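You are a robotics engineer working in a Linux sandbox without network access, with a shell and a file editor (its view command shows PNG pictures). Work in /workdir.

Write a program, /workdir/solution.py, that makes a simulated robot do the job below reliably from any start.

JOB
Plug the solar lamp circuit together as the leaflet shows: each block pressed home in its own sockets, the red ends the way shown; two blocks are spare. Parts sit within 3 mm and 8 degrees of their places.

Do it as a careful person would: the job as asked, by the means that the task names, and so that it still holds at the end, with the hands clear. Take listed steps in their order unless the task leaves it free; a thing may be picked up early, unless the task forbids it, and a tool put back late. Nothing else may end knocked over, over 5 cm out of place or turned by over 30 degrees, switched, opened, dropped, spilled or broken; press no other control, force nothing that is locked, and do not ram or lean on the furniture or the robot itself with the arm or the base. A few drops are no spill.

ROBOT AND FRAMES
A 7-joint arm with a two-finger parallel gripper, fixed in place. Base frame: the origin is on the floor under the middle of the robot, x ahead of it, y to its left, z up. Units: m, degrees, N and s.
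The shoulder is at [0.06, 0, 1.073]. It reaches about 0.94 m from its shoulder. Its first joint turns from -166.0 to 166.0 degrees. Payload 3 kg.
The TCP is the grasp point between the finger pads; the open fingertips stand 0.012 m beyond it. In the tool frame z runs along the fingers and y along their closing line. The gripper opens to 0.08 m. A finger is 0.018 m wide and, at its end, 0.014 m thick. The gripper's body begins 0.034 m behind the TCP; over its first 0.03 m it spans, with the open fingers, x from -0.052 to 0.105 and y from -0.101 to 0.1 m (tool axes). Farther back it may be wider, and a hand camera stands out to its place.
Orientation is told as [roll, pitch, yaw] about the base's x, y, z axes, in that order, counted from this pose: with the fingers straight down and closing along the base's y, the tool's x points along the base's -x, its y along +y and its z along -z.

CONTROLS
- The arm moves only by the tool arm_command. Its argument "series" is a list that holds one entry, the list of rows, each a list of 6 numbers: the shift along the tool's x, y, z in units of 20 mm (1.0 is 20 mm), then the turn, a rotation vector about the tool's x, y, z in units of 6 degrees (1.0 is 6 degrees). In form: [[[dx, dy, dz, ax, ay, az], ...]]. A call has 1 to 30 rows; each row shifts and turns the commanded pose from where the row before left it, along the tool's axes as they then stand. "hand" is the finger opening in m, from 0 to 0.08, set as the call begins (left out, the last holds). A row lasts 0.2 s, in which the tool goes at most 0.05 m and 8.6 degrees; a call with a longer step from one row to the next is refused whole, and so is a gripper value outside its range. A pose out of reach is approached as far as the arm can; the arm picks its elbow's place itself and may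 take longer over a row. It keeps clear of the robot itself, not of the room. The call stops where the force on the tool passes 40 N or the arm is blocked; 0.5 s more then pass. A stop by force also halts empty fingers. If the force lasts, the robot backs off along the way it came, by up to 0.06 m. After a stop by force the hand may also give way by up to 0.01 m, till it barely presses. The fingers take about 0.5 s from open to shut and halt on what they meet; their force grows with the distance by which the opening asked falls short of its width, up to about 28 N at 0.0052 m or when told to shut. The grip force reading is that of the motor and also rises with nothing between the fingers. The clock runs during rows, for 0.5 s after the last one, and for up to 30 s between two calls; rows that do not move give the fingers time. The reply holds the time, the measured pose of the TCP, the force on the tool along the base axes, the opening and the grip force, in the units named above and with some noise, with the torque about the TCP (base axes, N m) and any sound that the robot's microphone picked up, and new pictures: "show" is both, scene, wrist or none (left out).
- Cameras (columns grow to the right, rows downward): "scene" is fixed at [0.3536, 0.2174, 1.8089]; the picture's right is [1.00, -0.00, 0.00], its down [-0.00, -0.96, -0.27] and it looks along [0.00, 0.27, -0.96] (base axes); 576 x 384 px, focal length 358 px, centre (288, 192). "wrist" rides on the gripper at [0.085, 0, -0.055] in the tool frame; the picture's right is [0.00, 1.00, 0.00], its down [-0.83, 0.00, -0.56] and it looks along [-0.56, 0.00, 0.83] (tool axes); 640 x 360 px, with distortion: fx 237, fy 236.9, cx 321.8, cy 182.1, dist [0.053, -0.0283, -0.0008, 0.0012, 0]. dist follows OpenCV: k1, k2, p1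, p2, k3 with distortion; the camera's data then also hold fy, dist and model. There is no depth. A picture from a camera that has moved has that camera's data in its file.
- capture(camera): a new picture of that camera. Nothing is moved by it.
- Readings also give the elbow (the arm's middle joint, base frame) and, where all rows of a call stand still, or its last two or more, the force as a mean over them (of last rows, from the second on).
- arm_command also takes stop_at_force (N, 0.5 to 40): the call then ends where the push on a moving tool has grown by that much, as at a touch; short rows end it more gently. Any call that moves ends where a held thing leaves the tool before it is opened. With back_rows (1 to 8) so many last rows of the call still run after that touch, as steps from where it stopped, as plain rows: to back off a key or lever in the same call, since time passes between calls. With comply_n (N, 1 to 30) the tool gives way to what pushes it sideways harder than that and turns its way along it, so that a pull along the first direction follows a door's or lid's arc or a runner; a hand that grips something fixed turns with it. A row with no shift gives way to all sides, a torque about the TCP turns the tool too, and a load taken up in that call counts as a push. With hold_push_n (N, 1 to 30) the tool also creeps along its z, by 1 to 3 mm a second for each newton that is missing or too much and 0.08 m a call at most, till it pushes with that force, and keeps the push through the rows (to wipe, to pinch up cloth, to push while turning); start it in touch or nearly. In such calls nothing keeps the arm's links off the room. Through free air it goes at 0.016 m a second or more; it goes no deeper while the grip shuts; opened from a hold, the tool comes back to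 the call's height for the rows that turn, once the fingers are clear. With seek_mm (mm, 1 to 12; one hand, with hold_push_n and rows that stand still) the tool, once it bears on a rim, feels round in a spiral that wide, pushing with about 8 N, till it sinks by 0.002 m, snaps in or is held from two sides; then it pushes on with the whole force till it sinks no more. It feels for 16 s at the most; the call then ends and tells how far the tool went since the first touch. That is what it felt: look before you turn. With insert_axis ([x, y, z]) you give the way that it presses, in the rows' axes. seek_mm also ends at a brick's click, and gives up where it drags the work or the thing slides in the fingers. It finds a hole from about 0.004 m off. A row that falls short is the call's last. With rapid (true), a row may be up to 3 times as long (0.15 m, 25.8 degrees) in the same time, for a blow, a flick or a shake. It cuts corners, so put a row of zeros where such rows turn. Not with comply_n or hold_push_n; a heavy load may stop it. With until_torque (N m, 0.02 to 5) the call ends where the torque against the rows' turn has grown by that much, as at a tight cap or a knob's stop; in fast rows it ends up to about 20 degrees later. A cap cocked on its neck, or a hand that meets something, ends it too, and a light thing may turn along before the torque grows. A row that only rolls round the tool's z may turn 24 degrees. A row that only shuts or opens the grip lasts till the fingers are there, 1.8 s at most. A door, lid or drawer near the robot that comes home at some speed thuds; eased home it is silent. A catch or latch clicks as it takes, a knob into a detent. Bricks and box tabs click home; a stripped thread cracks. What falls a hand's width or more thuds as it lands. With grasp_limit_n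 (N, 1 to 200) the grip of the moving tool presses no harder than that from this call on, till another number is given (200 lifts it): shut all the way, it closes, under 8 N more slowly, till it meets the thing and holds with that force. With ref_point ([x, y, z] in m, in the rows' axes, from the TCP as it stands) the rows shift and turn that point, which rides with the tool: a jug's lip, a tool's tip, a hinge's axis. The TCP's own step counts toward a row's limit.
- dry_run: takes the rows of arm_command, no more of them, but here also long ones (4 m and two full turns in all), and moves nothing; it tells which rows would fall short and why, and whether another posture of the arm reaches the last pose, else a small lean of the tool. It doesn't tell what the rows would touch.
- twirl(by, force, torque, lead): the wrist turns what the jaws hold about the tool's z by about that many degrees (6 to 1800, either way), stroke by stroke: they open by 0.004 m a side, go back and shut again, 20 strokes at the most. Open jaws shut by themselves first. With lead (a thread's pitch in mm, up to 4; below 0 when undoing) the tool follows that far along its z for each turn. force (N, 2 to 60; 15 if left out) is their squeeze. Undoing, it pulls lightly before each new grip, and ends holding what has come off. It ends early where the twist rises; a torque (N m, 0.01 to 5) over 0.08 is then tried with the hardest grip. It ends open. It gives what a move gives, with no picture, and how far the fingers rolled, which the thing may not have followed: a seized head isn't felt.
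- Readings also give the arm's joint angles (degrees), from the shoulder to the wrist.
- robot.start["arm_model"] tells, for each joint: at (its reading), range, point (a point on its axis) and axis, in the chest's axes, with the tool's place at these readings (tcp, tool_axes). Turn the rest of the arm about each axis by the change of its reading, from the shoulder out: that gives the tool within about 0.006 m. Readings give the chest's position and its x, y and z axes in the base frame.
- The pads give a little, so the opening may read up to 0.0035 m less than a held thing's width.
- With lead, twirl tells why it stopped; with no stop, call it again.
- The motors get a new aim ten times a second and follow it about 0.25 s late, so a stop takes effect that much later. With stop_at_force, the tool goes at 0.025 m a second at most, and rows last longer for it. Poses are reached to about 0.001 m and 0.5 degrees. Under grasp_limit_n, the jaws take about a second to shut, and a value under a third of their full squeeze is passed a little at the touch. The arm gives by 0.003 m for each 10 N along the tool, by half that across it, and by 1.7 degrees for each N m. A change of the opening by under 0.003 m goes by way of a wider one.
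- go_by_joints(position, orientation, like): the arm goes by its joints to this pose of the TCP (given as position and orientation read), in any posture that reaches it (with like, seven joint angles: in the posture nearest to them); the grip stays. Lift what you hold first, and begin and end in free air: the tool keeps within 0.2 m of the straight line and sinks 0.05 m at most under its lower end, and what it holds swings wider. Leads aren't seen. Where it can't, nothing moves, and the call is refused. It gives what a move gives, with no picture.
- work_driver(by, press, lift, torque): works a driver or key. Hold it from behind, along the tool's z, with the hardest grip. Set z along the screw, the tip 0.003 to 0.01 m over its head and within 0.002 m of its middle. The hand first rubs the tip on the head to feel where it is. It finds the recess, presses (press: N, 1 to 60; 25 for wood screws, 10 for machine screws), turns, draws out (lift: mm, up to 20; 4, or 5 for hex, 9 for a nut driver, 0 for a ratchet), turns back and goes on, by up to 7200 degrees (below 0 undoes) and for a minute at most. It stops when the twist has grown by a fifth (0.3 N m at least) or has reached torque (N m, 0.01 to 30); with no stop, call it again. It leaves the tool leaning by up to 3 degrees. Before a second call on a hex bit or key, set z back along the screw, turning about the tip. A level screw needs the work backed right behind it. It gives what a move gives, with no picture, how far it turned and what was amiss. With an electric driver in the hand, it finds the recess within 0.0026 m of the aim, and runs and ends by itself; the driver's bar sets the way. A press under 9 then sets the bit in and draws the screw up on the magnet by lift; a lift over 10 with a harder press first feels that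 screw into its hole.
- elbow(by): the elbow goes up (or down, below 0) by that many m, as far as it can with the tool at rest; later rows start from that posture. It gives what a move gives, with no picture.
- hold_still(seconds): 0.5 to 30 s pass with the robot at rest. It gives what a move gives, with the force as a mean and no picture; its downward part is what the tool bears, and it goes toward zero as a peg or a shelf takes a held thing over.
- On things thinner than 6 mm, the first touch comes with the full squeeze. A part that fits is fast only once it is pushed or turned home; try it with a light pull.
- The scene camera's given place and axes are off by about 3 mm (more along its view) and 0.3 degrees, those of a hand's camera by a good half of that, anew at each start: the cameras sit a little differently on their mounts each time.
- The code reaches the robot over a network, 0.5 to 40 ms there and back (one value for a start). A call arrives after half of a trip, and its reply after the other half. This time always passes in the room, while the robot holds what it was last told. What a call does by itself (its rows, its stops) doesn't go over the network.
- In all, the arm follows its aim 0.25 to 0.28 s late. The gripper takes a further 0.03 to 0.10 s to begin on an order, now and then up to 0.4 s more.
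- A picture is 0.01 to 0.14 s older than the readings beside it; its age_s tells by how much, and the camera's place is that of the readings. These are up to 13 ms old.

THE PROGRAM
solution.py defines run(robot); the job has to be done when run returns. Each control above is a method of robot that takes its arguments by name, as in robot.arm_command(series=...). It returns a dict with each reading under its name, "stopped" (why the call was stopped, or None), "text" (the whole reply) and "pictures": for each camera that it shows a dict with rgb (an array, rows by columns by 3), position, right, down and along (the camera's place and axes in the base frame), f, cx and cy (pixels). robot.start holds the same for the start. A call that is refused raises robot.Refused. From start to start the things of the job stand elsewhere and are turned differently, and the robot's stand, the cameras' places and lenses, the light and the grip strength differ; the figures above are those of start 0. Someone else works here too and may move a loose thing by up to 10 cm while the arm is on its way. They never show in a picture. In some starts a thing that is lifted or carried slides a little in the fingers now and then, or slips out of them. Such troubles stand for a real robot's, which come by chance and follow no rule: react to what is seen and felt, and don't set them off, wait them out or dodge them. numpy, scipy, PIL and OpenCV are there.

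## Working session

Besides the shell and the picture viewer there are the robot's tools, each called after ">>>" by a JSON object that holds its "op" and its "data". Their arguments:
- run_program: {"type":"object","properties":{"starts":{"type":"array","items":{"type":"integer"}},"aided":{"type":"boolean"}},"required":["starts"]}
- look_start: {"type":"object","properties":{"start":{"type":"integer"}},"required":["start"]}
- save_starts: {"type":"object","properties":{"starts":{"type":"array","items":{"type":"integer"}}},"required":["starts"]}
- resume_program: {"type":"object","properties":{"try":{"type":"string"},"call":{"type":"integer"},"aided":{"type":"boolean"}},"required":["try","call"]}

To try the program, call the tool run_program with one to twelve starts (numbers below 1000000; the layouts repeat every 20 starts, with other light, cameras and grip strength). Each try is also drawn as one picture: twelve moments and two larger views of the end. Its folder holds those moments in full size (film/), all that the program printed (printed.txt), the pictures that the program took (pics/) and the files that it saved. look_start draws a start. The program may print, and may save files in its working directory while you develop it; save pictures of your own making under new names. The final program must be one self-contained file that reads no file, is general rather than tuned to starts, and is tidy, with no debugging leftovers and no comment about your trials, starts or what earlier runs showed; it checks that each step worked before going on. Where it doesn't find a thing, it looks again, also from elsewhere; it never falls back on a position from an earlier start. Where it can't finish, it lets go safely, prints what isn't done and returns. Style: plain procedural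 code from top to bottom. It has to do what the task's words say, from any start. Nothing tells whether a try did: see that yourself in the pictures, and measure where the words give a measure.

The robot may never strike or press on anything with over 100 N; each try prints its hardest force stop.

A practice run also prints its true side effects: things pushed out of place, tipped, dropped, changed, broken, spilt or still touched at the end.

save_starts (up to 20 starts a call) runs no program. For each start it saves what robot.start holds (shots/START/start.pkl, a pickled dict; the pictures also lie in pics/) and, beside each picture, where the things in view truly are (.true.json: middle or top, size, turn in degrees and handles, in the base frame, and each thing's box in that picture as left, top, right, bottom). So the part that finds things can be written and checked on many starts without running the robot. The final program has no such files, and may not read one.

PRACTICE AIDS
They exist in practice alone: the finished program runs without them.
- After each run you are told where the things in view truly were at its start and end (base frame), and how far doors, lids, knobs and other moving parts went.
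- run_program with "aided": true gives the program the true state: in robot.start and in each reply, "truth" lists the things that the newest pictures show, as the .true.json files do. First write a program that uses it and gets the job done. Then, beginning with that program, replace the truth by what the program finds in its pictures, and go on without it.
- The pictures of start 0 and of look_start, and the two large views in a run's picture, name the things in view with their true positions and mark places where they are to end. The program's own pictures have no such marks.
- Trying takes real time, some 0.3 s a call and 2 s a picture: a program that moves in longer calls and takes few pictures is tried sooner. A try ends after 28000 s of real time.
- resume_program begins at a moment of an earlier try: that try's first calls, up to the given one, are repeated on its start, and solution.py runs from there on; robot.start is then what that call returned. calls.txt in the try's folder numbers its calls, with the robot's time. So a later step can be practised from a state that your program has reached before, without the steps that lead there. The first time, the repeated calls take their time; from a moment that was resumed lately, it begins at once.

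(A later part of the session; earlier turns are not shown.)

```bash
cd /workdir; cat dev/e_room.py dev/f_look.py
```

```text
# ---------------------------------------------------------------- room to move

CELL, MAP_CELLS = 1.5 * MM, 1100
CLEARANCE = 2.5 * MM
# Above this height over the panel no block can be in the way.
FREE_AIR = 0.045

# The gripper's body, the camera and the last link, in mm in the tool's frame, each a little too large.
HAND = np.vstack([corners(np.array(low) * MM, np.array(high) * MM, step * MM) for low, high, step in (
    ((-25, -105, -50), (25, 105, -31.5), 9), ((-35, -105, -103), (35, 105, -47), 14),
    ((-54, -23, -85), (-30, 23, -43), 9), ((25, -23, -85), (97, 23, -46), 9), ((97, -23, -90), (108, 23, -59), 9),
    ((-50, -50, -150), (50, 50, -100), 25), ((-80, -80, -260), (80, 80, -150), 32))]).astype(np.float32)


def hand_points(width, opening):
    """Points on the hand, with the room that the fingers sweep between two openings."""
    boxes = zip(finger_boxes(width), finger_boxes(opening))
    fingers = [corners(np.min([*shut, *wide], 0), np.max([*shut, *wide], 0), 6 * MM) for shut, wide in boxes]
    return np.vstack([*fingers, HAND]).astype(np.float32)


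def cells(points):
    return (points[..., :2] - now.bench[0][:2].astype(np.float32)) / np.float32(CELL) + MAP_CELLS // 2


def height_map(without=(), leaflet_margin=0.006):
    """The heights of all that stands about, seen from above and widened by the clearance."""
    solids = [place(pose, corners(*box)) for name, pose, box in scenery() if name != "leaflet"]
    solids += [place(block.pose, corners(*box)) for block in now.blocks for box in SHAPES[block.kind].boxes
               if not any(block is other for other in without)]
    side, run = SHEET[1][0] + leaflet_margin + now.leaflet_doubt, 1 / np.tan(np.radians(SHEET_LEAN))
    solids += [place(now.leaflet, corners((-side, (top - 0.005) * run - leaflet_margin, 0), (side, LEAFLET_FOOT[1][1] + 0.1, top)))
               for top in np.arange(0.005, 0.275 + leaflet_margin, 0.005)]
    solids.append(now.shoulder + turn(Z, np.arange(0, 360, 20)) @ [0.14, 0, 0.15])
    heights = np.zeros((MAP_CELLS, MAP_CELLS), np.float32)
    for points in sorted(solids, key=lambda points: points[:, 2].max()):
        cv2.fillConvexPoly(heights, cv2.convexHull((cells(points) * 16).round().astype(np.int32)), float(points[:, 2].max()), shift=4)
    return cv2.dilate(heights, cv2.getStructuringElement(cv2.MORPH_ELLIPSE, (3, 3)))


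def above(heights, points):
    col, row = np.moveaxis(np.clip(cells(points) + 0.5, 0, MAP_CELLS - 1).astype(int), -1, 0)
    return points[..., 2] - heights[row, col]


def is_clear(heights, poses, points):
    """For each tool pose, whether these points of the hand stay clear of the map."""
    clear = np.ones(len(poses[0]), bool)
    for part in np.array_split(points, 1 + len(points) // 200):
        some = poses[0][clear].astype(np.float32), poses[1][clear].astype(np.float32)
        clear[clear] = above(heights, place(some, part)).min(1) > CLEARANCE
    return clear


def ease(heights, poses):
    """For each tool pose, the degrees left to a joint's limit; below 0 out of reach or with the forearm in the way."""
    if not len(poses[0]):
        return np.zeros(0)
    spare, joints = reach(poses)
    forearm = joints[:, 4, None] + np.linspace(0, 1, 6)[:, None] * (joints[:, 3] - joints[:, 4])[:, None]
    skin = forearm[:, :, None] + 0.07 * np.array([X, -X, Y, -Y, -Z, *(turn(Z, np.arange(45, 360, 90)) @ (X - Z) * 0.71)])
    own = np.linalg.norm((skin - now.shoulder)[..., :2], axis=-1) < 0.16
    return np.where(((above(heights, skin) > 0) | own).all((1, 2)), spare, -1)


def take(poses, which):
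    return poses[0][which], poses[1][which]


def stack(way):
    return np.array([pose[0] for pose in way]), np.array([pose[1] for pose in way])


def carried():
    """Points on the hand as it is now and on what it holds."""
    points = hand_points(now.reply["gripper_width"], now.reply["gripper_width"])
    return np.vstack([points, place(now.held.pose, SHAPES[now.held.kind].tips)]) if now.held else points


def in_free_air(poses, points):
    """The poses, raised as far as it takes for these points to pass over any block."""
    lowest = poses[0][..., 2] + (poses[1][..., 2, :] @ points.T).min(-1)
    return poses[0] + Z * np.maximum(0, now.bench[0][2] + FREE_AIR - lowest)[..., None], poses[1]


# ---------------------------------------------------------------- moving

class Setback(Exception):
    """A step went otherwise than planned."""


def send(way, **options):
    """Runs the tool from where it is through these poses and lets it settle. Tells whether it got through."""
    way, start = list(way) + [way[-1]] * 2, tool_pose()
    while way:
        part, way = way[:30], way[30:]
        asked = {name: value for name, value in options.items() if name != "show" or not way}
        now.reply = now.robot.arm_command(series=[rows_for(start, part)], **asked)
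        if "wrist" in now.reply["pictures"] and not now.reply["stopped"]:
            now.correction = join(inverse(read_pose()), join(camera_pose(now.reply["pictures"]["wrist"]), inverse(CAMERA)))
        now.snapped = now.snapped or "snap" in str(now.reply.get("heard"))
        if now.reply["stopped"]:
            trace("stopped", now.reply["stopped"], now.reply["contact_force"])
            return False
        start = part[-1]
    return True


def wait(rows=1, **options):
    send([tool_pose()] * rows, **options)


def slide(pose, step=0.035, **options):
    return send(line(tool_pose(), pose, step), **options)


def approach(pose, direction, gaps, within=3 * MM, **options):
    """Nears a pose from one side by stages, each of which takes out what the last one left over."""
    for number, gap in enumerate([*gaps, gaps[-1], gaps[-1]]):
        goal = pose[0] + direction * gap, pose[1]
        miss = np.linalg.norm(goal[0] - tool_pose()[0])
        if number >= len(gaps) and miss < within:
            break
        if not slide(goal, 0.02 if miss > 0.012 else 0.003, stop_at_force=4, **options):
            raise Setback("the hand met something")
    trace("left over", ((goal[0] - tool_pose()[0]) * 1000).round(1), round(angle_between(tool_pose()[1], pose[1]), 1), number - len(gaps))
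    if np.linalg.norm(goal[0] - tool_pose()[0]) > 3 * MM or angle_between(tool_pose()[1], pose[1]) > 3:
        raise Setback("the arm didn't get there")


def would_reach(way):
    some = [way[k] for k in np.unique(np.linspace(0, len(way) - 1, 30).round().astype(int))]
    try:
        reply = now.robot.dry_run(series=[rows_for(tool_pose(), some)])
    except now.robot.Refused:
        return False
    trace("dry", reply["text"][:160]) if reply.get("would fall short") else None
    return not reply.get("would fall short")


def at_home(pose):
    """Upright over the near side of the panel, with the same spin."""
    spot = now.shoulder + turn(Z, heading(pose[0] - now.shoulder)) @ [0.46, 0, 0]
    return np.array([*spot[:2], now.bench[0][2] + 0.13]), turn(Z, lean_and_spin(pose)[1]) @ FINGERS_DOWN


def route(goal, then=()):
    """A way through free air to a pose from which the arm also reaches the poses that follow, or None."""
    points = carried()
    start = in_free_air(tool_pose(), points)
    for stops, margin in (([], 0.03), ([at_home(start)], 0.03), ([at_home(start), at_home(goal)], 0.003)):
        stops = [start, *stops, goal]
        way = [in_free_air(pose, points) for a, b in zip(stops, stops[1:]) for pose in line(a, b, 0.034)]
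        heights = height_map(leaflet_margin=margin)
        if is_clear(heights, stack(way), points).all() and ease(heights, stack(way)).min() >= 0 and would_reach(way + list(then)):
            return way
    return None


def rise():
    """Lifts the hand straight into free air."""
    pose = in_free_air(tool_pose(), carried())
    if pose[0][2] > tool_pose()[0][2] + 3 * MM and not slide(pose, 0.02):
        raise Setback("the lift was stopped")


def travel(goal, then=(), **options):
    """Goes through free air to a pose; False, with the hand only lifted, if there is no way."""
    rise()
    if abs(now.reply["joint angles"][2]) > 20:
        now.reply = now.robot.elbow(by=0.2)
    way = route(goal, then)
    if way is None:
        trace("no route", local(now.bench, goal[0]))
        return False
    if not send(line(tool_pose(), way[0])[:-1] + way, **options):
        raise Setback("the arm was stopped on its way")
    return True


def look():
    """A picture from where the hand is."""
    if "wrist" not in now.reply["pictures"] or now.reply["stopped"]:
        wait(show="wrist")
    return make_view(now.reply)


# ---------------------------------------------------------------- looking round

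NUMBER_OF = {kind: 6 if kind == "link" else 1 for kind in KINDS}
GOOD_MARK = 0.7
TWINS = {"lamp": "spare lamp", "spare lamp": "lamp"}


def aimed(target, distance, yaw, dip):
    """The tool pose from which the camera looks at a point, down by an angle and back toward the hand."""
    rot = turn(Z, yaw) @ turn(Y, dip - CAMERA_DIP) @ FINGERS_DOWN
    return target - rot @ (CAMERA_ALONG * distance + CAMERA_AT), rot


def view_from(poses):
    """A picture from the first of these poses that the hand can get to, as a list of one or none."""
    heights = height_map()
    for pose in poses:
        pose = in_free_air(pose, carried())
        if ease(heights, one(pose))[0] > 5 and is_clear(heights, one(pose), carried())[0] and travel(pose, show="wrist"):
            return [look()]
    return []


def find_panel():
    """Looks down from high up, first toward the wood that the fixed camera shows, till the panel is in view."""
    scene = make_view(now.robot.start, "scene")
    ray = find_wood(scene)
    first = 30 if ray is None else heading(scene.given[0] + ray * (now.shoulder[2] - 0.29 - scene.given[0][2]) / ray[2] - now.shoulder)
    slide((np.array([*tool_pose()[0][:2], now.shoulder[2] + 0.03]), tool_pose()[1]))
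    for swing, radius in ((0, 0.45), (0, 0.55), (25, 0.5), (-25, 0.5), (-55, 0.5), (55, 0.5)):
        facing = turn(Z, first + swing)
        slide((now.shoulder + facing @ [radius, 0, 0], facing @ turn(Y, 10) @ FINGERS_DOWN), show="wrist")
        view = look()
        panel = match_panel(view, now.shoulder + facing @ [0.58, 0, -0.29])
        panel = panel and fit_panel([view], panel, 6 * MM, with_mount=True)
        now.mount = np.zeros(6)
        if panel:
            now.panel = now.bench = panel
            return view
    raise Setback("the panel isn't to be seen")


def survey_views(shift=0.0):
    """Pictures of the whole bench, in two rows."""
    yaw, views = heading(now.bench[1][:, 1]), []
    for u, v in ((-0.33, -0.11), (-0.12, -0.11), (0.12, -0.11), (0.33, -0.11), (0.33, 0.12), (0.12, 0.12), (-0.12, 0.12), (-0.33, 0.12)):
        target = place(now.bench, [u + shift, v - abs(shift) / 2, TABLE_Z])
        views += view_from([aimed(target, distance, yaw + spin, dip) for spin in (shift * 500, 0, 40, -40)
                            for dip, distance in ((75, 0.27), (65, 0.28), (56, 0.29), (48, 0.3), (40, 0.33))])
    return views


def get_bearings():
    """Finds the panel, the camera's error, the board, the leaflet and the blocks."""
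    views = [find_panel()]
    now.leaflet, now.leaflet_doubt = join(now.bench, (np.array([0, 0.14, TABLE_Z]), np.eye(3))), 0.15
    yaw = heading(now.panel[1][:, 1])
    for distance, spin, dip in ((0.2, 0, 75), (0.17, -60, 56), (0.17, 0, 56), (0.17, 75, 56), (0.18, 140, 56)):
        views += view_from([aimed(now.panel[0], distance, yaw + spin, dip + lean) for lean in (0, -12, 12)])
    for within in (7 * MM, 3 * MM):
        now.panel = now.bench = fit_panel(views, now.panel, within, with_mount=True) or now.panel
    wide = survey_views()
    for within in (4 * MM, 2 * MM):
        panel = fit_panel(views + wide, now.panel, within, with_mount=True)
        now.panel = panel or now.panel
    if panel is None:
        raise Setback("the pictures of the panel don't agree")
    now.white = find_white(views + wide)
    now.bench, mark = fit_board(wide)
    trace("board", local(now.panel, now.bench[0]), mark)
    locate_leaflet(wide + views[:1])
    keep("survey", wide + views)
    scan(wide + views, now.bench[0], (0.56, 0.3))


def locate_leaflet(views):
    pose, mark = fit_leaflet(views, join(now.bench, (np.array([0, 0.2, TABLE_Z]), np.eye(3))))
    trace("leaflet", local(now.bench, pose[0]), mark)
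    if mark > 0.6:
        now.leaflet, now.leaflet_doubt = pose, 0


def settled(block, views):
    """The block laid flat on what is under it, if the pictures allow that."""
    rot = block.pose[1]
    up = np.argmax(np.abs(rot[2]))
    level = Rotation.align_vectors([Z], [rot[:, up] * np.sign(rot[2, up])])[0].as_matrix() @ rot
    pose = resting(block.kind, block.pose[0], level)
    if tilt_from_rest(rot) > 12 or abs(pose[0][2] - block.pose[0][2]) > 3 * MM:
        return block
    flat = refine(block.kind, views, pose, np.array([1, 1, 0, 0, 0, 1]), 9)
    return flat if flat.merit > block.merit - 0.3 * block.pixels else block


def others(*blocks):
    return [block for block in now.blocks if not any(block is left_out for left_out in blocks)]


def missing_kinds():
    return [kind for kind, number in NUMBER_OF.items() for _ in range(number - sum(block.kind == kind for block in now.blocks))]


def discover(views, middle, half):
    """The missing blocks that show in a part of the bench. Where kinds look alike, the best match of them all decides."""
    missing, spots = missing_kinds(), []
    for strength, kind, point in sightings(views, middle, half, sorted(set(missing))):
        spot = next((spot for spot in spots if np.linalg.norm(spot.point - point) < 0.022), None)
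        if spot is None and len(spots) < len(missing) + 5:
            spot = SimpleNamespace(point=point, strength=strength, fits={})
            spots.append(spot)
        if spot and kind not in spot.fits and strength > 0.75 * spot.strength and len(spot.fits) < 3:
            fit = spot.fits[kind] = search(kind, views, point)
            trace("sighted", kind, strength, local(now.bench, point), fit and (round(fit.mark, 2), round(fit.merit)))
            if fit and fit.mark > GOOD_MARK and len(spot.fits) == 1:
                spot.point = fit.pose[0]
            if fit and kind in TWINS:
                spot.fits[TWINS[kind]] = refine(TWINS[kind], views_on(views, point), fit.pose)
    merits = np.zeros((len(spots), len(missing)))
    for row, spot in enumerate(spots):
        good = {kind: fit.merit for kind, fit in spot.fits.items() if fit and fit.mark > GOOD_MARK}
        merits[row] = [good[kind] if kind in good and good[kind] > 0.7 * max(good.values()) else 0 for kind in missing]
    found = []
    for row, col in sorted(zip(*linear_sum_assignment(-merits)), key=lambda pair: -merits[pair]):
        fit = spots[row].fits.get(missing[col])
        if merits[row, col] > 0 and all(np.linalg.norm(other.pose[0] - fit.pose[0]) > 0.03 for other in found):
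            found.append(settled(fit, views_on(views, fit.pose[0])))
    return found


def scan(views, middle, half):
    """Renews what is known of the loose blocks in a part of the bench: drops those that are gone, adds those missing."""
    if not views:
        return
    views = [study(view) for view in views]
    for block in others(*now.seated):
        if (np.abs(local((middle, now.bench[1]), block.pose[0])[:2]) < half).all():
            clear = unblocked(views_on(views, block.pose[0]), others(block))
            fit = refine(block.kind, clear, block.pose, 1, 10)
            if fit.pixels > 500 and fit.mark < GOOD_MARK:
                trace("gone", block.kind, local(now.bench, block.pose[0]), fit.mark, fit.pixels)
                now.blocks = others(block)
            elif fit.pixels > block.pixels:
                vars(block).update(vars(settled(fit, clear)))
    for _ in range(3):
        found = missing_kinds() and discover(unblocked(views, now.blocks), middle, half)
        if not found:
            return
        now.blocks += found


def survey():
    """Looks over the whole bench anew, each time from other places."""
    now.surveys += 1
    views = survey_views(0.05 * (-1) ** now.surveys * (1 + now.surveys % 3) / 2)
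    follow_panel(views)
    locate_leaflet(views)
    now.blocks = list(now.seated)
    scan(views, now.bench[0], (0.56, 0.3))


def close_views(target, count):
    """Pictures of a spot from nearby, from sides as unlike as the arm can get."""
    heights, number = height_map(leaflet_margin=0.02), 700
    draw = now.random.uniform
    leans = turn(Z, draw(0, 360, number)) @ X * draw(0, 45, (number, 1))
    rot = Rotation.from_rotvec(leans, degrees=True).as_matrix() @ turn(Z, draw(0, 360, number)) @ FINGERS_DOWN
    rays = turn(Y, draw(-4, 20, number)) @ CAMERA_ALONG + Y * draw(-0.3, 0.3, (number, 1))
    rays = rays / np.linalg.norm(rays, axis=1, keepdims=True) * draw(0.15, 0.25, (number, 1))
    poses = in_free_air((target - (rot @ (rays + CAMERA_AT)[..., None])[..., 0], rot), carried())
    poses = take(poses, is_clear(heights, poses, carried()))
    poses = take(poses, ease(heights, poses) > 8)
    sight = poses[0] + poses[1] @ CAMERA_AT - target
    distance = np.linalg.norm(sight, axis=1)
    sight /= distance[:, None]
    hidden = (above(heights, target + sight[:, None] * np.arange(0.028, 0.12, 0.005)[:, None]) < 6 * MM).any(1)
    worth = -5 * distance - hidden - 2 * np.abs(sight[:, 2] - 0.75)
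    views, seen = [], []
    for _ in range(count + 4):
        if len(views) == count or not len(worth):
            break
        unlike = np.min([np.linalg.norm(sight - old, axis=1) for old in seen], 0) if seen else 0
        spin = np.abs(lean_and_spin(poses)[1] - lean_and_spin(tool_pose())[1])
        best = np.argmax(worth + np.minimum(unlike, 1) - spin / 600)
        worth[best] -= 9
        if travel(take(poses, best), hand=WIDE_OPEN, show="wrist"):
            views.append(study(look()))
            seen.append(sight[best])
    return views


def inspect(kind, point):
    """Looks closely round a point and gives the loose block of this kind that lies there."""
    views = close_views(point, 3)
    if not views:
        raise Setback(f"the camera can't get near the {kind} block")
    keep("inspect", views, kind, point)
    now.blocks = others(*[block for block in loose(kind) if np.linalg.norm(block.pose[0] - point) < 0.012])
    scan(views, point, (0.13, 0.13))
    block = min(loose(kind), key=lambda block: np.linalg.norm(block.pose[0] - point), default=None)
    if block is None or np.linalg.norm(block.pose[0] - point) > 0.04:
        raise Setback(f"the {kind} block isn't where it was")
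    trace("inspected", kind, block.mark, local(now.bench, block.pose[0]), block.pose[1][2], heading(block.pose[1][:, 0]))
    return block


def loose(kind):
    return [block for block in others(*now.seated) if block.kind == kind]


def follow_panel(views):
    """Measures the panel again, as it is not fixed, and moves the blocks in it along."""
    covers = [place(block.pose, SHAPES[block.kind].tips) for block in now.blocks]
    if now.held:
        covers.append(place(join(views[0].tool, now.held.pose), SHAPES[now.held.kind].tips))
    panel = fit_panel(views, now.panel, 4 * MM, covers)
    if panel is None:
        raise Setback("the panel has moved")
    for block in now.seated:
        block.pose = join(panel, join(inverse(now.panel), block.pose))
    now.panel = panel
```

```bash
cd /workdir; cat dev/g_plan.py dev/z_debug.py dev/build.py dev/lg.sh dev/kept.py dev/t_held.py dev/t_grasp.py dev/t_plan.py dev/env.py
```

```text
# ---------------------------------------------------------------- choosing grasps

PAD = plane_grid((7.5 * MM, 9 * MM), 1.5 * MM).reshape(-1, 3)[:, [0, 2, 1]] + Z * 1.5 * MM
RELEASE = 8 * MM
# A block is let go this far above its rest in a rail, with its pins well in the groove.
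RAIL_GAP = 4 * MM


def seats(kind, slot):
    """The poses of a block that is pressed home in a slot: one, or two if it has no red end."""
    x, y, yaw = slot
    return [join(now.panel, (np.array([x * MM, y * MM, HALF_HEIGHT]), turn(Z, yaw + flip)))
            for flip in ((0,) if SHAPES[kind].polar else (0, 180))]


def grasps_of(block, heights, skews):
    """The free grasps on a block's sides or ends, the best first. A skewed grasp turns the block as it shuts."""
    size = np.array([HALF_LENGTH, SHAPES[block.kind].half, HALF_HEIGHT])
    lean, up, aside = (values.ravel() for values in np.meshgrid(np.arange(-65, 66, 5), np.arange(0, 16, 2.5), (0, -4, 4, -7, 7, -10, 10)))
    found = []
    for axis, sign, skew, gap in itertools.product((0, 1), (1, -1), skews, (6 * MM, 3 * MM)):
        pose = block.pose[0], turn(Z, skew) @ block.pose[1]
        closing = sign * pose[1][:, axis]
        if abs(closing[2]) > 0.6:
            continue
        upward = (Z - closing * closing[2]) / np.sqrt(1 - closing[2] ** 2)
        level = np.array([np.cross(upward, closing), closing, -upward]).T
        tools = pose[0] + np.outer(up * MM, upward) + np.outer(aside * MM, level[:, 0]), level @ turn(Y, lean)
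        held = join(inverse(tools), pose)
        touch = (np.abs(local(pose, place(tools, PAD))) < size).all(-1)
        share = touch.mean(1)
        width = 2 * size[axis]
        opening = 2 * (np.abs(closing @ block.pose[1]) @ size + gap)
        points = hand_points(width, opening)
        keep = np.flatnonzero(share > 0.2)
        keep = keep[is_clear(heights, take(tools, keep), points)]
        keep = keep[is_clear(heights, (tools[0][keep] + upward * 0.015, tools[1][keep]), points)]
        cost = (-3 * np.minimum(share, 0.8) + (lean / 50) ** 2 + np.abs(aside) / 20 + 0.3 * (axis == 0)
                + 0.6 * (gap < 4 * MM) + abs(skew) / 15 + 3 * abs(closing[2]))
        found += [SimpleNamespace(tool=take(tools, k), held=take(held, k), width=width, opening=opening, upward=upward,
                                  cost=cost[k], family=(axis, sign, skew, lean[k])) for k in keep]
    families = {grasp.family: grasp.tool for grasp in sorted(found, key=lambda grasp: -grasp.cost)}
    spare = dict(zip(families, ease(heights, stack(families.values())) if families else []))
    for grasp in found:
        grasp.cost += max(0, 20 - spare[grasp.family]) / 20
    return sorted((grasp for grasp in found if spare[grasp.family] > 2), key=lambda grasp: grasp.cost)


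def into_slot(kind, slot, grasps, heights, slack):
    """Pairs of a grasp and a seat with which the block goes straight in, the best first."""
    pairs = []
    for width, seat in itertools.product({grasp.width for grasp in grasps}, seats(kind, slot)):
        some = [grasp for grasp in grasps if grasp.width == width]
        tools = join(seat, inverse(stack([grasp.held for grasp in some])))
        clear = np.flatnonzero(is_clear(heights - slack * 1.5 * MM, tools, hand_points(width, width + RELEASE)))
        clear = clear[:300]
        pairs += [(some[k].cost + max(0, 25 - spare) / 25, some[k], seat)
                  for k, spare in zip(clear, ease(heights, take(tools, clear))) if spare > 6 - 4 * slack]
    return [pair[1:] for pair in sorted(pairs, key=lambda pair: pair[0])]


def free_spots(heights, on_rails):
    """Places with room round them, on the rails or on the level, and the cost of each; the best first."""
    if on_rails:
        spots = place(now.bench, [(x, (low[1] + high[1]) / 2, high[2]) for low, high in RAILS
                                  for x in np.linspace(low[0] + 0.02, high[0] - 0.02, 12)])
    else:
        spots = place(now.bench, plane_grid((0.5, 0.15), 0.01).reshape(-1, 3))
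        spots[:, 2] = floor_under(spots)
    rings = np.vstack([turn(Z, np.arange(0, 360, 12)) @ X * radius for radius in (0.008, 0.015, 0.022, 0.029)])
    room = above(heights, spots[:, None] + rings)
    spots = spots[(room.min(1) > -MM) & (on_rails | (room.max(1) < MM))]
    gap = np.min([np.linalg.norm(spots - block.pose[0], axis=1) for block in now.blocks] + [np.ones(len(spots))], 0)
    cost = 20 * np.maximum(0, 0.11 - gap) + (np.linalg.norm((spots - now.shoulder)[:, :2], axis=1) / 0.12 - 4.5) ** 2
    cost += 2 * np.linalg.norm(spots - now.panel[0], axis=1) + now.random.uniform(0, 0.2, len(spots))
    chosen = []
    for k in np.argsort(cost):
        if on_rails or len(chosen) < 10 and gap[k] > 0.05 and all(np.linalg.norm(spots[k] - spots[j]) > 0.05 for j in chosen):
            chosen.append(k)
    return spots[chosen], cost[chosen]


def onto_bench(kind, rests, grasps, heights, slack):
    """Yields pairs of a grasp and a pose on a free spot in one of these rests, roughly the best first.
    A block can't stand on its pins by itself, so that rest is in the groove of a rail."""
    on_rails = rests[0][2, 2] > 0.5
    spots, costs = free_spots(heights, on_rails)
    heights = heights - slack * 2 * MM
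    yaws = now.bench[1] @ turn(Z, [0, 180] if on_rails else np.arange(0, 360, 20) + now.random.uniform(0, 20))
    tried = set()
    points = {width: hand_points(width, width + RELEASE) for width in {grasp.width for grasp in grasps}}
    for grasp, number in itertools.product(grasps, range(len(rests))):
        if (grasp.family, number) in tried:
            continue
        depth = HALF_HEIGHT + RAIL_GAP if on_rails else -(SHAPES[kind].tips @ rests[number][2]).min()
        room = place(join((Z * depth, rests[number]), inverse(grasp.held)), points[grasp.width])[:, 2]
        room[-len(HAND):] += on_rails * 0.016
        if room.min() < CLEARANCE + (0.5 - 2 * slack) * MM:
            continue
        tried.add((grasp.family, number))
        poses = np.repeat(spots + Z * depth, len(yaws), 0), np.tile(yaws @ rests[number], (len(spots), 1, 1))
        tools = join(poses, inverse(grasp.held))
        clear = np.flatnonzero(is_clear(heights, tools, points[grasp.width]))
        spare = ease(heights, take(tools, clear))
        spin = np.abs(lean_and_spin(take(tools, clear))[1] - lean_and_spin(grasp.tool)[1]) if len(clear) else 0
        cost = np.repeat(costs, len(yaws))[clear] + np.maximum(0, 35 - spare) / 12 + spin / 300
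        for k in [k for k in np.argsort(cost) if spare[k] > 8 - 5 * slack][:3 if on_rails else 24:1 if on_rails else 3]:
            yield grasp, take(poses, clear[k])


def ways_on(kind, slot, rot, grasps, heights, any_way=True, slack=0):
    """Yields a grasp, where it takes a block that now is turned so, and whether that is its slot; the best first.
    A block that can't go straight in is stood in a rail, one on its top is laid down first, and a last resort
    is to move it as it lies to where there is more room. With slack, the margins are a little smaller."""
    if slot:
        yield from ((grasp, seat, True) for grasp, seat in into_slot(kind, slot, grasps, heights, slack))
    nearest = RESTS[np.argsort(-RESTS[:, 2] @ rot[2])]
    lying = nearest[nearest[:, 2, 2] < 0.5]
    choices = [RESTS[:1]] + [RESTS[2:]] * int(rot[2, 2] < -0.5) + [lying[:1], lying[1:]] * any_way
    for rests in choices:
        yield from ((grasp, pose, False) for grasp, pose in onto_bench(kind, rests, grasps, heights, slack))


def plans_for(block, slot, without=()):
    """Yields the grasps with which a block can be brought on its way, the best first."""
    heights = height_map([block, *without])
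    for skews in ((0,), (-12, 12), (-24, 24), (-36, 36)):
        yield from ways_on(block.kind, slot, block.pose[1], grasps_of(block, heights, skews), heights)


def leads_on(kind, slot, pose, heights):
    """Whether a block that is put down so can be brought nearer to its slot with the next grasp."""
    block = SimpleNamespace(kind=kind, pose=pose)
    return pose[1][2, 2] > 0.5 or any(ways_on(kind, slot, pose[1], grasps_of(block, heights, (0,)), heights, any_way=False))


import pickle, time, traceback
_OUT = open('log.txt', 'w'); _KEPT = []; _T0 = time.process_time()
np.set_printoptions(suppress=True, linewidth=200)
def trace(*a):
    print(f"[{_N[0]} {now.reply['clock']:.0f}s]", *[np.round(x, 3 if np.abs(x).max() < 1 else 1) if isinstance(x, (np.ndarray, float, np.floating)) else x for x in a], file=_OUT, flush=True)
_N = [0]
class _Robot:
    def __init__(s, r): s.r = r; s.start = r.start; s.Refused = r.Refused
    def __getattr__(s, n):
        def f(**k):
            _N[0] += 1; reply = getattr(s.r, n)(**k); reply['n'] = _N[0]
            h = reply.get('heard')
            if h and h != 'snap': trace('HEARD', h)
            return reply
        return f
_make_view = make_view
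def make_view(reply, camera='wrist'):
    v = _make_view(reply, camera)
    r = {k: x for k, x in reply.items() if k not in ('pictures', 'text', 'arm_model')}
    r['pictures'] = {camera: {**reply['pictures'][camera], 'rgb': cv2.imencode('.png', reply['pictures'][camera]['rgb'])[1]}}
    v.raw = r
    return v
def _state(): return pickle.dumps({k: x for k, x in vars(now).items() if k not in ('robot', 'reply')})
def keep(tag, views, *a):
    _KEPT.append((tag, _N[0], [v.raw for v in (views if isinstance(views, list) else [views])], _state(), pickle.dumps(a)))
_run = run
def run(robot):
    try: _run(_Robot(robot))
    except Exception: trace('CRASH', traceback.format_exc()); raise
    finally:
        trace('END cpu', round(time.process_time() - _T0), 'left', len(steps_left())); pickle.dump(_KEPT, open('kept.pkl', 'wb'))
import glob,sys,re
src=''.join(open(f).read() for f in sorted(glob.glob('/workdir/dev/[a-h]_*.py')))
if 'final' in sys.argv: src=''.join(l for l in src.splitlines(True) if not re.match(r'\s*(trace|keep)\(',l))
else: src+=open('/workdir/dev/z_debug.py').read()
compile(src,'s','exec'); open('/workdir/solution.py','w').write(src); print(len(src.splitlines()),'lines')
#!/bin/bash
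# usage: lg.sh run [from] [to]
grep -v "sighted\|\] panel\|stopped stopped in row .*changed by\|left over\|\] load" /workdir/runs/$1/log.txt | awk -F'[][ ]' -v a=${2:-0} -v b=${3:-99999} '$2>=a && $2<=b' | sed 's/np.int64//; s/  */ /g' | cut -c1-150
exec(open('/workdir/dev/t_blk.py').read())
def kept(run):
    K=pickle.load(open(f'/workdir/runs/{run}/kept.pkl','rb')); s=int(run.split('start')[1].split('_')[0])%20
    now.robot=SimpleNamespace(start=pickle.load(open(f'/workdir/shots/{s}/start.pkl','rb')))
    return K
def restore(e):
    tag,n,raws,state,a=e; vars(now).update(pickle.loads(state)); V=[]
    for r in raws:
        r={**r,'pictures':{k:{**p,'rgb':cv2.imdecode(p['rgb'],1)} for k,p in r['pictures'].items()}}; now.reply=r; V.append(make_view(r))
    return V,pickle.loads(a)
def label(im,t):
    im=np.ascontiguousarray(im); cv2.putText(im,str(t),(3,12),0,.42,(255,255,0),1,cv2.LINE_AA); return im
def fitted(kind,pose): return SimpleNamespace(kind=kind,pose=pose)
exec(open('/workdir/dev/kept.py').read())
ims=[]
for run in sys.argv[1].split(','):
  for e in kept(run):
    if e[0]=='held' and (len(sys.argv)<3 or str(e[1]) in sys.argv[2].split(',')):
        (v,),(kind,before,pose,far)=restore(e); 
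        if run.startswith('010'): before=now.held.pose=(before[0]*[1,0,1],before[1])
        now.held.gripped=before; print(e[1],end=' '); see_held(v)
        ims.append(label(draw(v,fitted(kind,join(v.tool,now.held.pose)),60,2.1),e[1]))
sheet(ims[:20],5)
exec(open('/workdir/dev/t_blk.py').read())
def job(r):
    V,B=load(r); out=[]; del V
    vars(now).update(seated=[],held=None,leaflet_doubt=0,random=np.random.default_rng(0))
    now.blocks,now.panel,now.leaflet=pickle.load(open(f'/workdir/runs/{r}/world.pkl','rb'))
    t=time.time()
    for kind,slot in CIRCUIT:
        if not loose(kind): continue
        b=min(loose(kind),key=lambda block: 0.3 * (block.pose[1][2, 2] < 0.9)+ abs(np.linalg.norm((block.pose[0] - now.shoulder)[:2]) - 0.5))
        s=kind[:4]+f'({np.degrees(np.arccos(np.clip(b.pose[1][2,2],-1,1))):.0f})'
        for n in range(5):
            p=next(plans_for(b,slot),None)
            if p is None: s+=' NONE'; break
            g,pose,seat=p; lean=lambda T:np.degrees(np.arccos(-np.clip(T[1][2,2],-1,1)))
            if not seat and pose[1][2,2]<.5:
                H=height_map([b]); rest=others(b); keepb=now.blocks; now.blocks=rest
                W=list(itertools.islice(ways_on(kind,slot,b.pose[1],[g],H,slack=1),12)); w=next((w for w in W if leads_on(kind,slot,w[1],H)),None); now.blocks=keepb
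                if w: pose=w[1]
                else: s+=' nolead'
            s+=f' {"xy"[g.family[0]]}{g.family[2] or ""}:{lean(g.tool):.0f}>{lean(join(pose,inverse(g.held))):.0f}'
            s+='S' if seat else 'R' if pose[1][2,2]>.5 else ''; b.pose=raised(pose,-RAIL_GAP) if pose[1][2,2]>.5 else pose
            if seat: break
        b.pose=seats(kind,slot)[0]; b.slot=slot; now.seated.append(b)
        if n or 'NONE' in s: out.append(s)
    print(r[4:],f'{time.time()-t:.0f}s',' | '.join(out),flush=True)
import multiprocessing as mp
mp.Pool(2).map(job,[r for r in runs() if r.split('start')[1] in sys.argv[1].split(',') or sys.argv[1]=='all'],1)
exec(open('/workdir/dev/t_blk.py').read())
def job(r):
    global trace
    V,B=load(r); out=[]; trace=quiet
    vars(now).update(seated=[],held=None,leaflet_doubt=0,random=np.random.default_rng(0))
    t=time.time(); S=[v for v in V if v.tag in('high','cal','survey')]
    scan(S,now.bench[0],(.56,.3)); t=time.time()-t
    for b in B:
        f=min([f for f in now.blocks if f.kind==b['kind']],key=lambda f:np.linalg.norm(f.pose[0]-b['at']),default=None)
        if f is None: out.append(f"MISS {b['kind']}"); continue
        d,a=errs(b,f)
        if np.abs(d).max()>4 or np.abs(a).max()>10: out.append(f"BAD {b['kind']} {b['tilt']} {d.round()} {a.round()} m{f.mark:.1f}")
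    print(r,f'{t:.0f}s n={len(now.blocks)} minmark {min(f.mark for f in now.blocks):.2f}',*out,flush=True)
    pickle.dump((now.blocks,now.panel,now.leaflet),open(f'/workdir/runs/{r}/world.pkl','wb'))
import multiprocessing as mp
mp.Pool(2).map(job,[r for r in runs() if r.split('start')[1] in sys.argv[1].split(',') or sys.argv[1]=='all'],1)
import pickle,time,sys,glob,os
def trace(*a): print(*[np.round(x,3) if isinstance(x,(np.ndarray,float,np.floating)) else x for x in a])
def quiet(*a): pass
keep=quiet
for f in sorted(glob.glob('/workdir/dev/[a-h]_*.py')): exec(compile(open(f).read(),f,'exec'))
np.set_printoptions(suppress=True,linewidth=200)
sys.path.insert(0,'/workdir/dev'); import lay
def old_view(d):
    e=Rotation.from_matrix(d['tool'][1]@FINGERS_DOWN).as_euler('xyz',degrees=True); R=d['given'][1]
    pic=dict(rgb=d['rgb'],position=d['given'][0],right=R[:,0],down=R[:,1],along=R[:,2],f=d['focal'][0],fy=d['focal'][1],cx=d['centre'][0],cy=d['centre'][1],dist=list(d['dist']))
    n='wrist' if d['on_hand'] else 'scene'
    v=make_view(dict(position=d['tool'][0],orientation=e,gripper_width=d['opening'],pictures={n:pic}),n); v.tag=d['tag']; v.truth=d['truth']; return v
def load(run):
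    d=pickle.load(open(f'/workdir/runs/{run}/data.pkl','rb')); s=int(run.split('start')[1])%20
    now.robot=SimpleNamespace(start=pickle.load(open(f'/workdir/shots/{s}/start.pkl','rb'))); now.shoulder=np.array([.06,0,1.073])
    now.panel,now.mount=pickle.load(open(f'/workdir/runs/{run}/cal.pkl','rb')); now.bench=now.panel
    V=[old_view(v) for v in d['views']]; B=d['blocks']
    c,y=lay.board(s); now.bias=now.panel[0]-[*c,.781]
    for b in B: b['kind']=b['name'][:-6]; b['at']=np.array(b['centre'])+now.bias
    x=[x for v in V for x in (v.truth or []) if 'leaflet' in x['name']][0]; R=turn(Z,x['yaw'])
    now.leaflet=(np.array([*x['centre'][:2],0.75])+now.bias+R@[0,-0.0965,0],R)
    now.white=find_white([v for v in V if v.tag in('high','cal','survey')]); now.blocks=[]
    return V,B
def crop(v,p,half=45,sc=2.5,img=None):
    c=project(v,np.array(p)); im=cv2.getRectSubPix(v.rgb if img is None else img,(2*half,2*half),tuple(map(float,c)))
    return cv2.resize(im,None,fx=sc,fy=sc,interpolation=cv2.INTER_CUBIC)[::-1,::-1]
def sheet(ims,cols,out='/workdir/pics/a.png'):
    h=max(i.shape[0] for i in ims); w=max(i.shape[1] for i in ims)
    ims=[cv2.copyMakeBorder(np.ascontiguousarray(i),0,h-i.shape[0],0,w-i.shape[1],0) for i in ims]
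    while len(ims)%cols: ims.append(ims[0]*0)
    cv2.imwrite(out,np.vstack([np.hstack(ims[i:i+cols]) for i in range(0,len(ims),cols)])[:,:,::-1])
def runs(): return sorted([r.split('/')[-2] for r in glob.glob('/workdir/runs/00[789]*/data.pkl')],key=lambda r:int(r.split('start')[1]))
def upright(b): return np.array([*b['at'][:2],b['foot_top_z'][0]+0.025+now.bias[2]]),turn(Z,b['yaw'])
def same(v,b): return isinstance(v.tag,dict) and v.tag['centre']==b['centre']
```

```bash
cd /workdir; dev/lg.sh 014_start7 | head -150
```

```text
[29 48s] board [0. 0. 0.] 0.924
[29 48s] leaflet [-0.028 0.157 -0.031] 0.806
[36 88s] inspected link 2.5 [-0.027 -0.163 0.003] [-0. -0. 1.] -90.0
[39 98s] hover link 2.5 1796 [0.304 0.163 0. ]
[43 105s] grip link (1, -1, 0, (0)) 0.014 0.014 30.9 [ 0.729 -0.755 0.057]
[45 108s] held link 0.53 [-0.7 0.2 0.5] 0.5 far 0.08 [-1.6 0.2 1. ] -0.1
[45 108s] deliver link True [-0.06 -0.06 0.011] [0. 0. 1.] 0.538
[47 110s] held link 0.47 [-0.4 0.3 0.1] 0.0 far 0.12 [ 1.1 0.3 -1. ] 2.6
[49 115s] held link 0.43 [-1.1 0.1 0.4] -1.0 far 0.04 [-1.3 0.1 0.6] -1.0
[53 122s] pressed link -0.054 True [-3.8, -0.7, 5.2] [-0.507 0.088 0.045]
[58 129s] seated link 2.0 1929
[64 142s] inspected link 2.2 [ 0.201 -0.145 0.003] [ 0. -0. 1.] -170.2
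[67 149s] hover link 2.7 1754 [0.083 0.135 0. ]
[71 156s] grip link (1, -1, 0, (0)) 0.013 0.014 30.8 [-0.407 0.983 -0.234]
[73 158s] held link 0.44 [-0.3 0.1 0.6] -0.2 far 0.05 [-1.7 0.2 1.4] -1.0
[73 158s] deliver link True [-0.001 -0.06 0.011] [0. 0. 1.] 0.234
[75 164s] held link 0.47 [ 0.2 -0. 0. ] 2.1 far 0.06 [ 1.2 0.1 -0.6] 2.9
[77 168s] held link 0.4 [-0. 0.1 0. ] 1.6 far 0.03 [ 0.6 0.2 -0.3] 2.2
[80 172s] pressed link 13.5 False [-1.4, -1.0, 2.2] [ -0.3 -1. -13.5]
[82 175s] held link 0.49 [0.6 0.1 0.3] 0.6 far 0.02 [0.5 0.1 0.4] 0.7
[87 182s] pressed link 13.5 False [-0.5, -0.9, 1.6] [ 0.5 -0.6 -13.6]
[89 184s] held link 0.47 [ 0.3 -0.1 0.1] -0.2 far 0.01 [ 0. -0. 0.2] -0.4
[92 190s] pressed link 1.0 True [0.8, -4.1, 1.4] [ 0.1 0.3 -1. ]
[96 196s] seated link 2.0 1926
[103 210s] inspected link 2.2 [ 0.018 -0.125 0.003] [-0. -0. 1.] -146.0
[107 223s] hover link 2.6 1742 [-0.752 -0.74 0. ]
[111 230s] grip link (1, -1, 0, (0)) 0.014 0.014 30.7 [-0.396 0.314 0.353]
[113 233s] held link 0.6 [-0. 0.2 0.9] -1.3 far 0.03 [-0.3 0.2 1. ] -1.5
[113 233s] deliver link True [ 0.06 -0.06 0.011] [0. 0. 1.] 1.3
[115 237s] held link 0.57 [0.4 0.1 0.5] -0.8 far 0.05 [0.1 0.1 0.8] -1.0
[117 242s] held link 0.47 [0.6 0.2 0.4] -0.5 far 0.03 [ 2. 0.2 -0.6] 2.2
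[120 247s] pressed link -0.209 True [-0.5, -0.2, 1.0] [-0.185 0.21 0.207]
[124 254s] seated link 2.0 1943
[130 264s] inspected link 2.2 [ 0.356 -0.114 0.003] [ 0. -0. 1.] -33.6
[132 268s] hover link 2.8 2289 [-0.19 -0.361 0. ]
[136 275s] grip link (0, -1, 0, (-5)) 0.03 0.03 31.0 [-0.3 0.1 -1. ]
[138 278s] held link 0.78 [-0.1 0.4 -0.5] 2.1 far 0.02 [ 0.7 0.2 -0.9] 2.2
[138 278s] deliver link True [-0.09 -0.03 0.011] [0. 0. 1.] 7.1
[140 282s] held link 0.82 [ 0.6 0.1 -0.9] 2.2 far 0.02 [ 0.5 0. -0.8] 2.6
[142 286s] held link 0.72 [-0. 0. -0.5] 2.4 far 0.02 [ 0.3 0. -0.7] 2.6
[145 291s] pressed link 12.1 False [-0.8, -0.1, 0.7] [ -0.7 -0.9 -12.1]
[147 294s] held link 0.73 [1. 0.1 1.4] -0.0 far -0.06 [-2.3 -0. 4.1] 5.4
[151 299s] pressed link 12.7 False [1.7, -1.5, 1.2] [ -0.9 0.8 -12.7]
[153 302s] held link 0.74 [0.3 0. 1.2] -0.1 far 0.01 [-0.2 -0.1 1.5] 0.3
[157 308s] pressed link 13.9 False [0.1, -0.6, 1.1] [ -1.8 -0.3 -13.8]
[159 310s] held link 0.75 [-0.4 -0.1 0.4] 0.2 far 0.03 [-1.2 -0.4 0.9] 0.4
[162 315s] pressed link 12.1 False [0.3, -0.6, 1.1] [ -0.7 -1.1 -12.1]
[164 317s] held link 0.73 [0.5 0. 1.7] -0.2 far 0.01 [-0.7 -0.2 2.4] 0.2
[167 322s] pressed link 14.3 False [-1.0, -0.3, 0.9] [ -1.9 -0.6 -14.2]
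[169 324s] held link 0.76 [-0.5 -0.1 -0.1] 0.2 far 0.02 [-1.2 -0.3 0.3] 0.3
[172 330s] pressed link 0.313 True [-0.6, 0.6, 0.6] [-0.644 0.016 -0.23 ]
[176 336s] seated link 1.8 2933
[183 349s] inspected link 2.4 [-0.211 -0.146 0.003] [-0. -0. 1.] 144.3
[185 358s] hover link 2.6 1738 [ 0.433 -0.574 0. ]
[189 364s] grip link (1, 1, 0, (0)) 0.014 0.014 30.9 [ 0.464 0.62 -0.85 ]
[191 367s] held link 0.61 [0.6 0.3 0. ] -0.4 far 0.01 [-0.6 0.2 0.8] -1.5
[191 367s] deliver link True [-0.03 -0.03 0.011] [0. 0. 1.] 0.43
[193 372s] held link 0.67 [0.4 0.2 0.2] -1.2 far 0.0 [0.3 0.2 0.3] -1.3
[195 376s] held link 0.58 [-0.2 0.1 0.6] -1.4 far 0.01 [-0.8 0.1 0.9] -1.7
[199 383s] pressed link -0.416 True [0.4, 0.9, 5.6] [-0.553 -0.131 0.402]
[204 391s] seated link 1.7 1964
[211 404s] inspected link 2.3 [-0.249 0.086 0.003] [-0. -0. 1.] -85.3
[213 413s] hover link 2.4 2094 [ 0.186 -0.465 0. ]
[218 421s] grip link (1, -1, 0, (-20)) 0.013 0.014 31.3 [0.063 0.196 0.431]
[220 424s] held link 0.61 [ 1.3 0.3 -1. ] 0.3 far 0.03 [ 2.2 0.3 -1.8] 0.2
[220 424s] deliver link True [0.06 0.06 0.011] [0. 0. 1.] 20.3
[222 427s] held link 0.88 [ 1.3 0.3 -0.9] 0.3 far 0.01 [ 1.6 0.3 -1.2] 0.4
[224 432s] held link 0.59 [ 1. 0.3 -0.4] 1.4 far 0.09 [0.1 0.2 3.3] 12.1
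[228 439s] pressed link 0.07 True [1.0, -3.2, 6.1] [ 0.519 0.121 -0.278]
[233 447s] seated link 1.9 2363
[239 458s] inspected diode 2.6 [ 0.071 -0.167 0.003] [ 0. -0. 1.] 98.5
[241 466s] hover diode 2.7 2162 [ 0.206 -0.134 0. ]
[245 473s] grip diode (1, 1, 0, (0)) 0.017 0.018 31.7 [ 0.112 -0.305 -0.099]
[247 476s] held diode -0.02 [-0. -0.1 0.1] 0.9 far 0.51 [ 1.2 -0.5 4.7] 30.6
[247 476s] deliver diode False [ 0.159 -0.08 0.009] [0. 0. 1.] 30.6
[252 482s] held diode 0.43 [-0.1 -0.1 0.1] -0.2 far 0.32 [ 1.1 -0.3 3.3] 13.2
[253 485s] held diode 0.41 [0.1 0.1 0.2] 1.2 far 0.08 [1.7 0.2 1. ] 8.6
[256 492s] set down 0.0 [-0.8 0.8 -0.5] 0.212
[266 507s] inspected diode 2.5 [ 0.153 -0.08 0.005] [ 0.001 -0.03 1. ] 134.7
[269 516s] hover diode 2.6 2191 [ 0.642 -0.056 0. ]
[273 522s] grip diode (1, 1, 0, (0)) 0.018 0.018 30.6 [-0.182 0.109 0.63 ]
[275 525s] held diode -0.03 [-0.2 0. -0.4] -0.4 far 0.41 [ 0.5 -0.3 5.2] 32.2
[275 525s] deliver diode True [-0.06 0.06 0.011] [0. 0. 1.] 0.503
[277 528s] held diode 0.07 [-0. -0. -0.5] -0.5 far 0.29 [ 0.3 -0.6 5. ] 30.9
[279 532s] held diode 0.04 [-0.1 -0. -0.4] -0.5 far 0.08 [-0.7 -0.4 4.5] 25.2
[283 538s] pressed diode 11.3 False [-1.0, -1.0, -0.2] [ -0.4 0.5 -11.3]
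[285 541s] held diode 0.11 [1.4 0.2 1.7] 1.9 far 0.05 [-0.6 -0.3 7.7] 25.9
[288 546s] pressed diode 13.6 False [-0.6, -0.5, 1.4] [ 0.3 -0. -13.6]
[290 548s] held diode 0.1 [-0. 0. 0.4] 0.1 far 0.03 [-0.5 -0.4 5.1] 24.7
[293 552s] pressed diode 15.3 False [-0.5, 0.0, 0.8] [ -0.7 -0.6 -15.3]
[295 555s] held diode 0.06 [-1. 0. -0.5] -1.7 far 0.03 [-0.8 -0.5 3.8] 24.4
[299 560s] pressed diode 13.5 False [-0.5, -0.4, 0.8] [ 0.3 -0.5 -13.5]
[301 563s] held diode 0.07 [ 0.1 -0.1 0.4] -0.0 far 0.0 [ 0.2 -0.4 4.7] 25.6
[304 569s] pressed diode 0.374 True [0.4, 0.5, 0.6] [ 0.1 -1.1 -0.4]
[308 575s] seated diode 2.6 2423
[314 592s] inspected solar 2.4 [-0.076 0.122 0.003] [0. 0. 1.] 144.8
[316 600s] hover solar 2.9 2159 [-0.496 0.121 0. ]
[320 607s] grip solar (0, -1, 0, (15)) 0.029 0.03 31.1 [ 0.805 -0.157 0.496]
[322 610s] held solar 0.56 [ 0.2 -0. -0.6] 1.6 far 0.03 [ 0.6 -0.1 -0.9] 1.7
[322 610s] deliver solar True [-0.09 0.03 0.011] [0. 0. 1.] 13.4
[325 616s] held solar 0.46 [-0.6 -0.1 -0.2] 1.2 far 0.0 [-0.7 -0.2 -0.1] 1.3
[327 620s] held solar 0.51 [-0.3 -0.1 -0.4] 1.3 far 0.02 [ 0. -0.1 -0.7] 1.2
[331 626s] pressed solar 12.5 False [0.0, -1.2, -0.2] [ 2.6 -0.4 -12.2]
[333 628s] held solar 0.49 [ 0.6 -0.1 0.7] -0.2 far 0.01 [-0.1 -0.1 1.3] 0.2
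[336 634s] pressed solar 1.3 True [2.7, -2.1, 1.0] [ 0.5 0.1 -1.3]
[340 640s] seated solar 2.8 2465
[346 653s] inspected fuse 2.6 [ 0.197 -0.004 0.003] [-0. 0. 1.] -64.5
[348 662s] hover fuse 2.7 2287 [-0.435 -0.727 0. ]
[353 670s] grip fuse (1, -1, 0, (-10)) 0.018 0.018 31.3 [ 0.577 -0.24 0.454]
[355 673s] held fuse -0.1 [ 1.2 0.3 -0.6] -0.2 far 0.31 [-4.1 1.3 9.2] 23.0
[355 673s] deliver fuse True [-0. 0.06 0.011] [0. 0. 1.] 9.8
[357 676s] held fuse -0.05 [ 1.1 0.3 -0.5] -0.0 far 0.31 [1. 0.5 4.5] 21.1
[359 680s] held fuse -0.02 [ 1.1 0.3 -0.6] -0.2 far 0.14 [0.3 0.8 4.9] 20.6
[362 686s] pressed fuse 0.481 True [-0.6, -1.1, 0.5] [ 0.547 0.382 -0.583]
[366 692s] seated fuse 2.5 2453
[373 705s] inspected capacitor 2.7 [-0.096 -0.139 0.003] [0. 0. 1.] 95.7
[375 713s] hover capacitor 2.7 2193 [-0.037 -0.709 0. ]
[379 720s] grip capacitor (1, 1, 0, (0)) 0.017 0.018 31.0 [ 0.806 -0.073 0.406]
[381 723s] held capacitor -0.02 [0.1 0.4 0.6] 0.7 far 0.45 [0.3 0.7 5.8] 30.7
[381 723s] deliver capacitor True [-0.03 0.029 0.011] [0. 0. 1.] 0.674
[383 726s] held capacitor -0.05 [ 0.7 0.1 -0.4] -3.2 far 0.2 [-4.4 -0.2 9.4] 26.3
[385 731s] held capacitor -0.03 [ 0.7 -0.1 -0.3] -3.1 far 0.19 [-0.4 -0.2 7.3] 32.4
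[388 736s] pressed capacitor 1.3 True [-2.6, -1.4, 0.7] [ 0.1 -0.3 -1.3]
[392 743s] seated capacitor 2.1 2449
[399 754s] inspected lamp 2.3 [ 0.268 -0.16 0.003] [-0. 0. 1.] 73.7
[402 765s] hover lamp 2.0 2411 [ 1. -1.1 0. ]
[406 772s] grip lamp (1, 1, 0, (0)) 0.017 0.018 31.2 [-0.099 -0.234 -0.09 ]
[408 775s] held lamp -0.02 [ 1.8 -0.1 -0.1] -0.3 far 0.57 [ 1.5 -0.5 5.7] 31.2
[408 775s] deliver lamp True [ 0.09 -0.03 0.011] [0. 0. 1.] 31.2
[411 779s] held lamp 0.41 [-0.3 -0.1 0.2] -0.0 far 0.01 [-0.6 -0.2 0.5] -0.2
[413 783s] SETBACK the panel has moved
[415 786s] held lamp 0.4 [ 0.2 -0. -0.1] 0.2 far 0.01 [ 1.6 0. -1. ] 0.2
[415 786s] deliver lamp True [ 0.089 -0.03 0.011] [0. 0. 1.] 31.4
[418 788s] held lamp 0.39 [ 0.3 -0.1 -0.2] 0.1 far -0.0 [ 0.4 -0.1 -0.2] 0.1
[420 792s] SETBACK the panel has moved
[422 795s] held lamp 0.36 [-0.3 -0.1 0.2] -0.0 far 0.01 [-0.6 -0.2 0.5] -0.1
[422 795s] deliver lamp True [ 0.09 -0.03 0.011] [0. 0. 1.] 31.2
[425 798s] held lamp 0.39 [-0.1 -0.1 0.1] -0.0 far -0.0 [-0.3 -0.2 0.3] -0.2
[427 802s] SETBACK the panel has moved
[429 804s] held lamp 0.38 [ 0.6 -0. -0.3] 0.1 far 0.0 [ 0.8 -0. -0.5] 0.3
[429 804s] deliver lamp True [ 0.09 -0.03 0.011] [0. 0. 1.] 31.3
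[432 807s] held lamp 0.42 [-0.3 -0.1 0.2] -0.0 far 0.02 [-0.7 -0.3 0.6] -0.2
[434 811s] SETBACK the panel has moved
[436 813s] held lamp 0.37 [-0.2 -0.1 0.2] -0.1 far 0.01 [-0.5 -0.2 0.4] -0.2
[436 813s] deliver lamp True [ 0.089 -0.03 0.011] [0. 0. 1.] 31.2
[439 816s] held lamp 0.41 [ 0.9 0. -0.2] -0.0 far 0.03 [ 1.6 -0.1 -0.9] 0.1
[441 820s] SETBACK the panel has moved
[443 822s] held lamp 0.4 [-0.2 -0. 0.1] -0.0 far 0.01 [-0.4 -0.2 0.4] -0.2
[443 822s] deliver lamp True [ 0.09 -0.03 0.011] [0. 0. 1.] 31.2
[446 825s] held lamp 0.4 [-0.3 -0.1 0.2] -0.0 far 0.0 [-0.6 -0.2 0.4] -0.2
```

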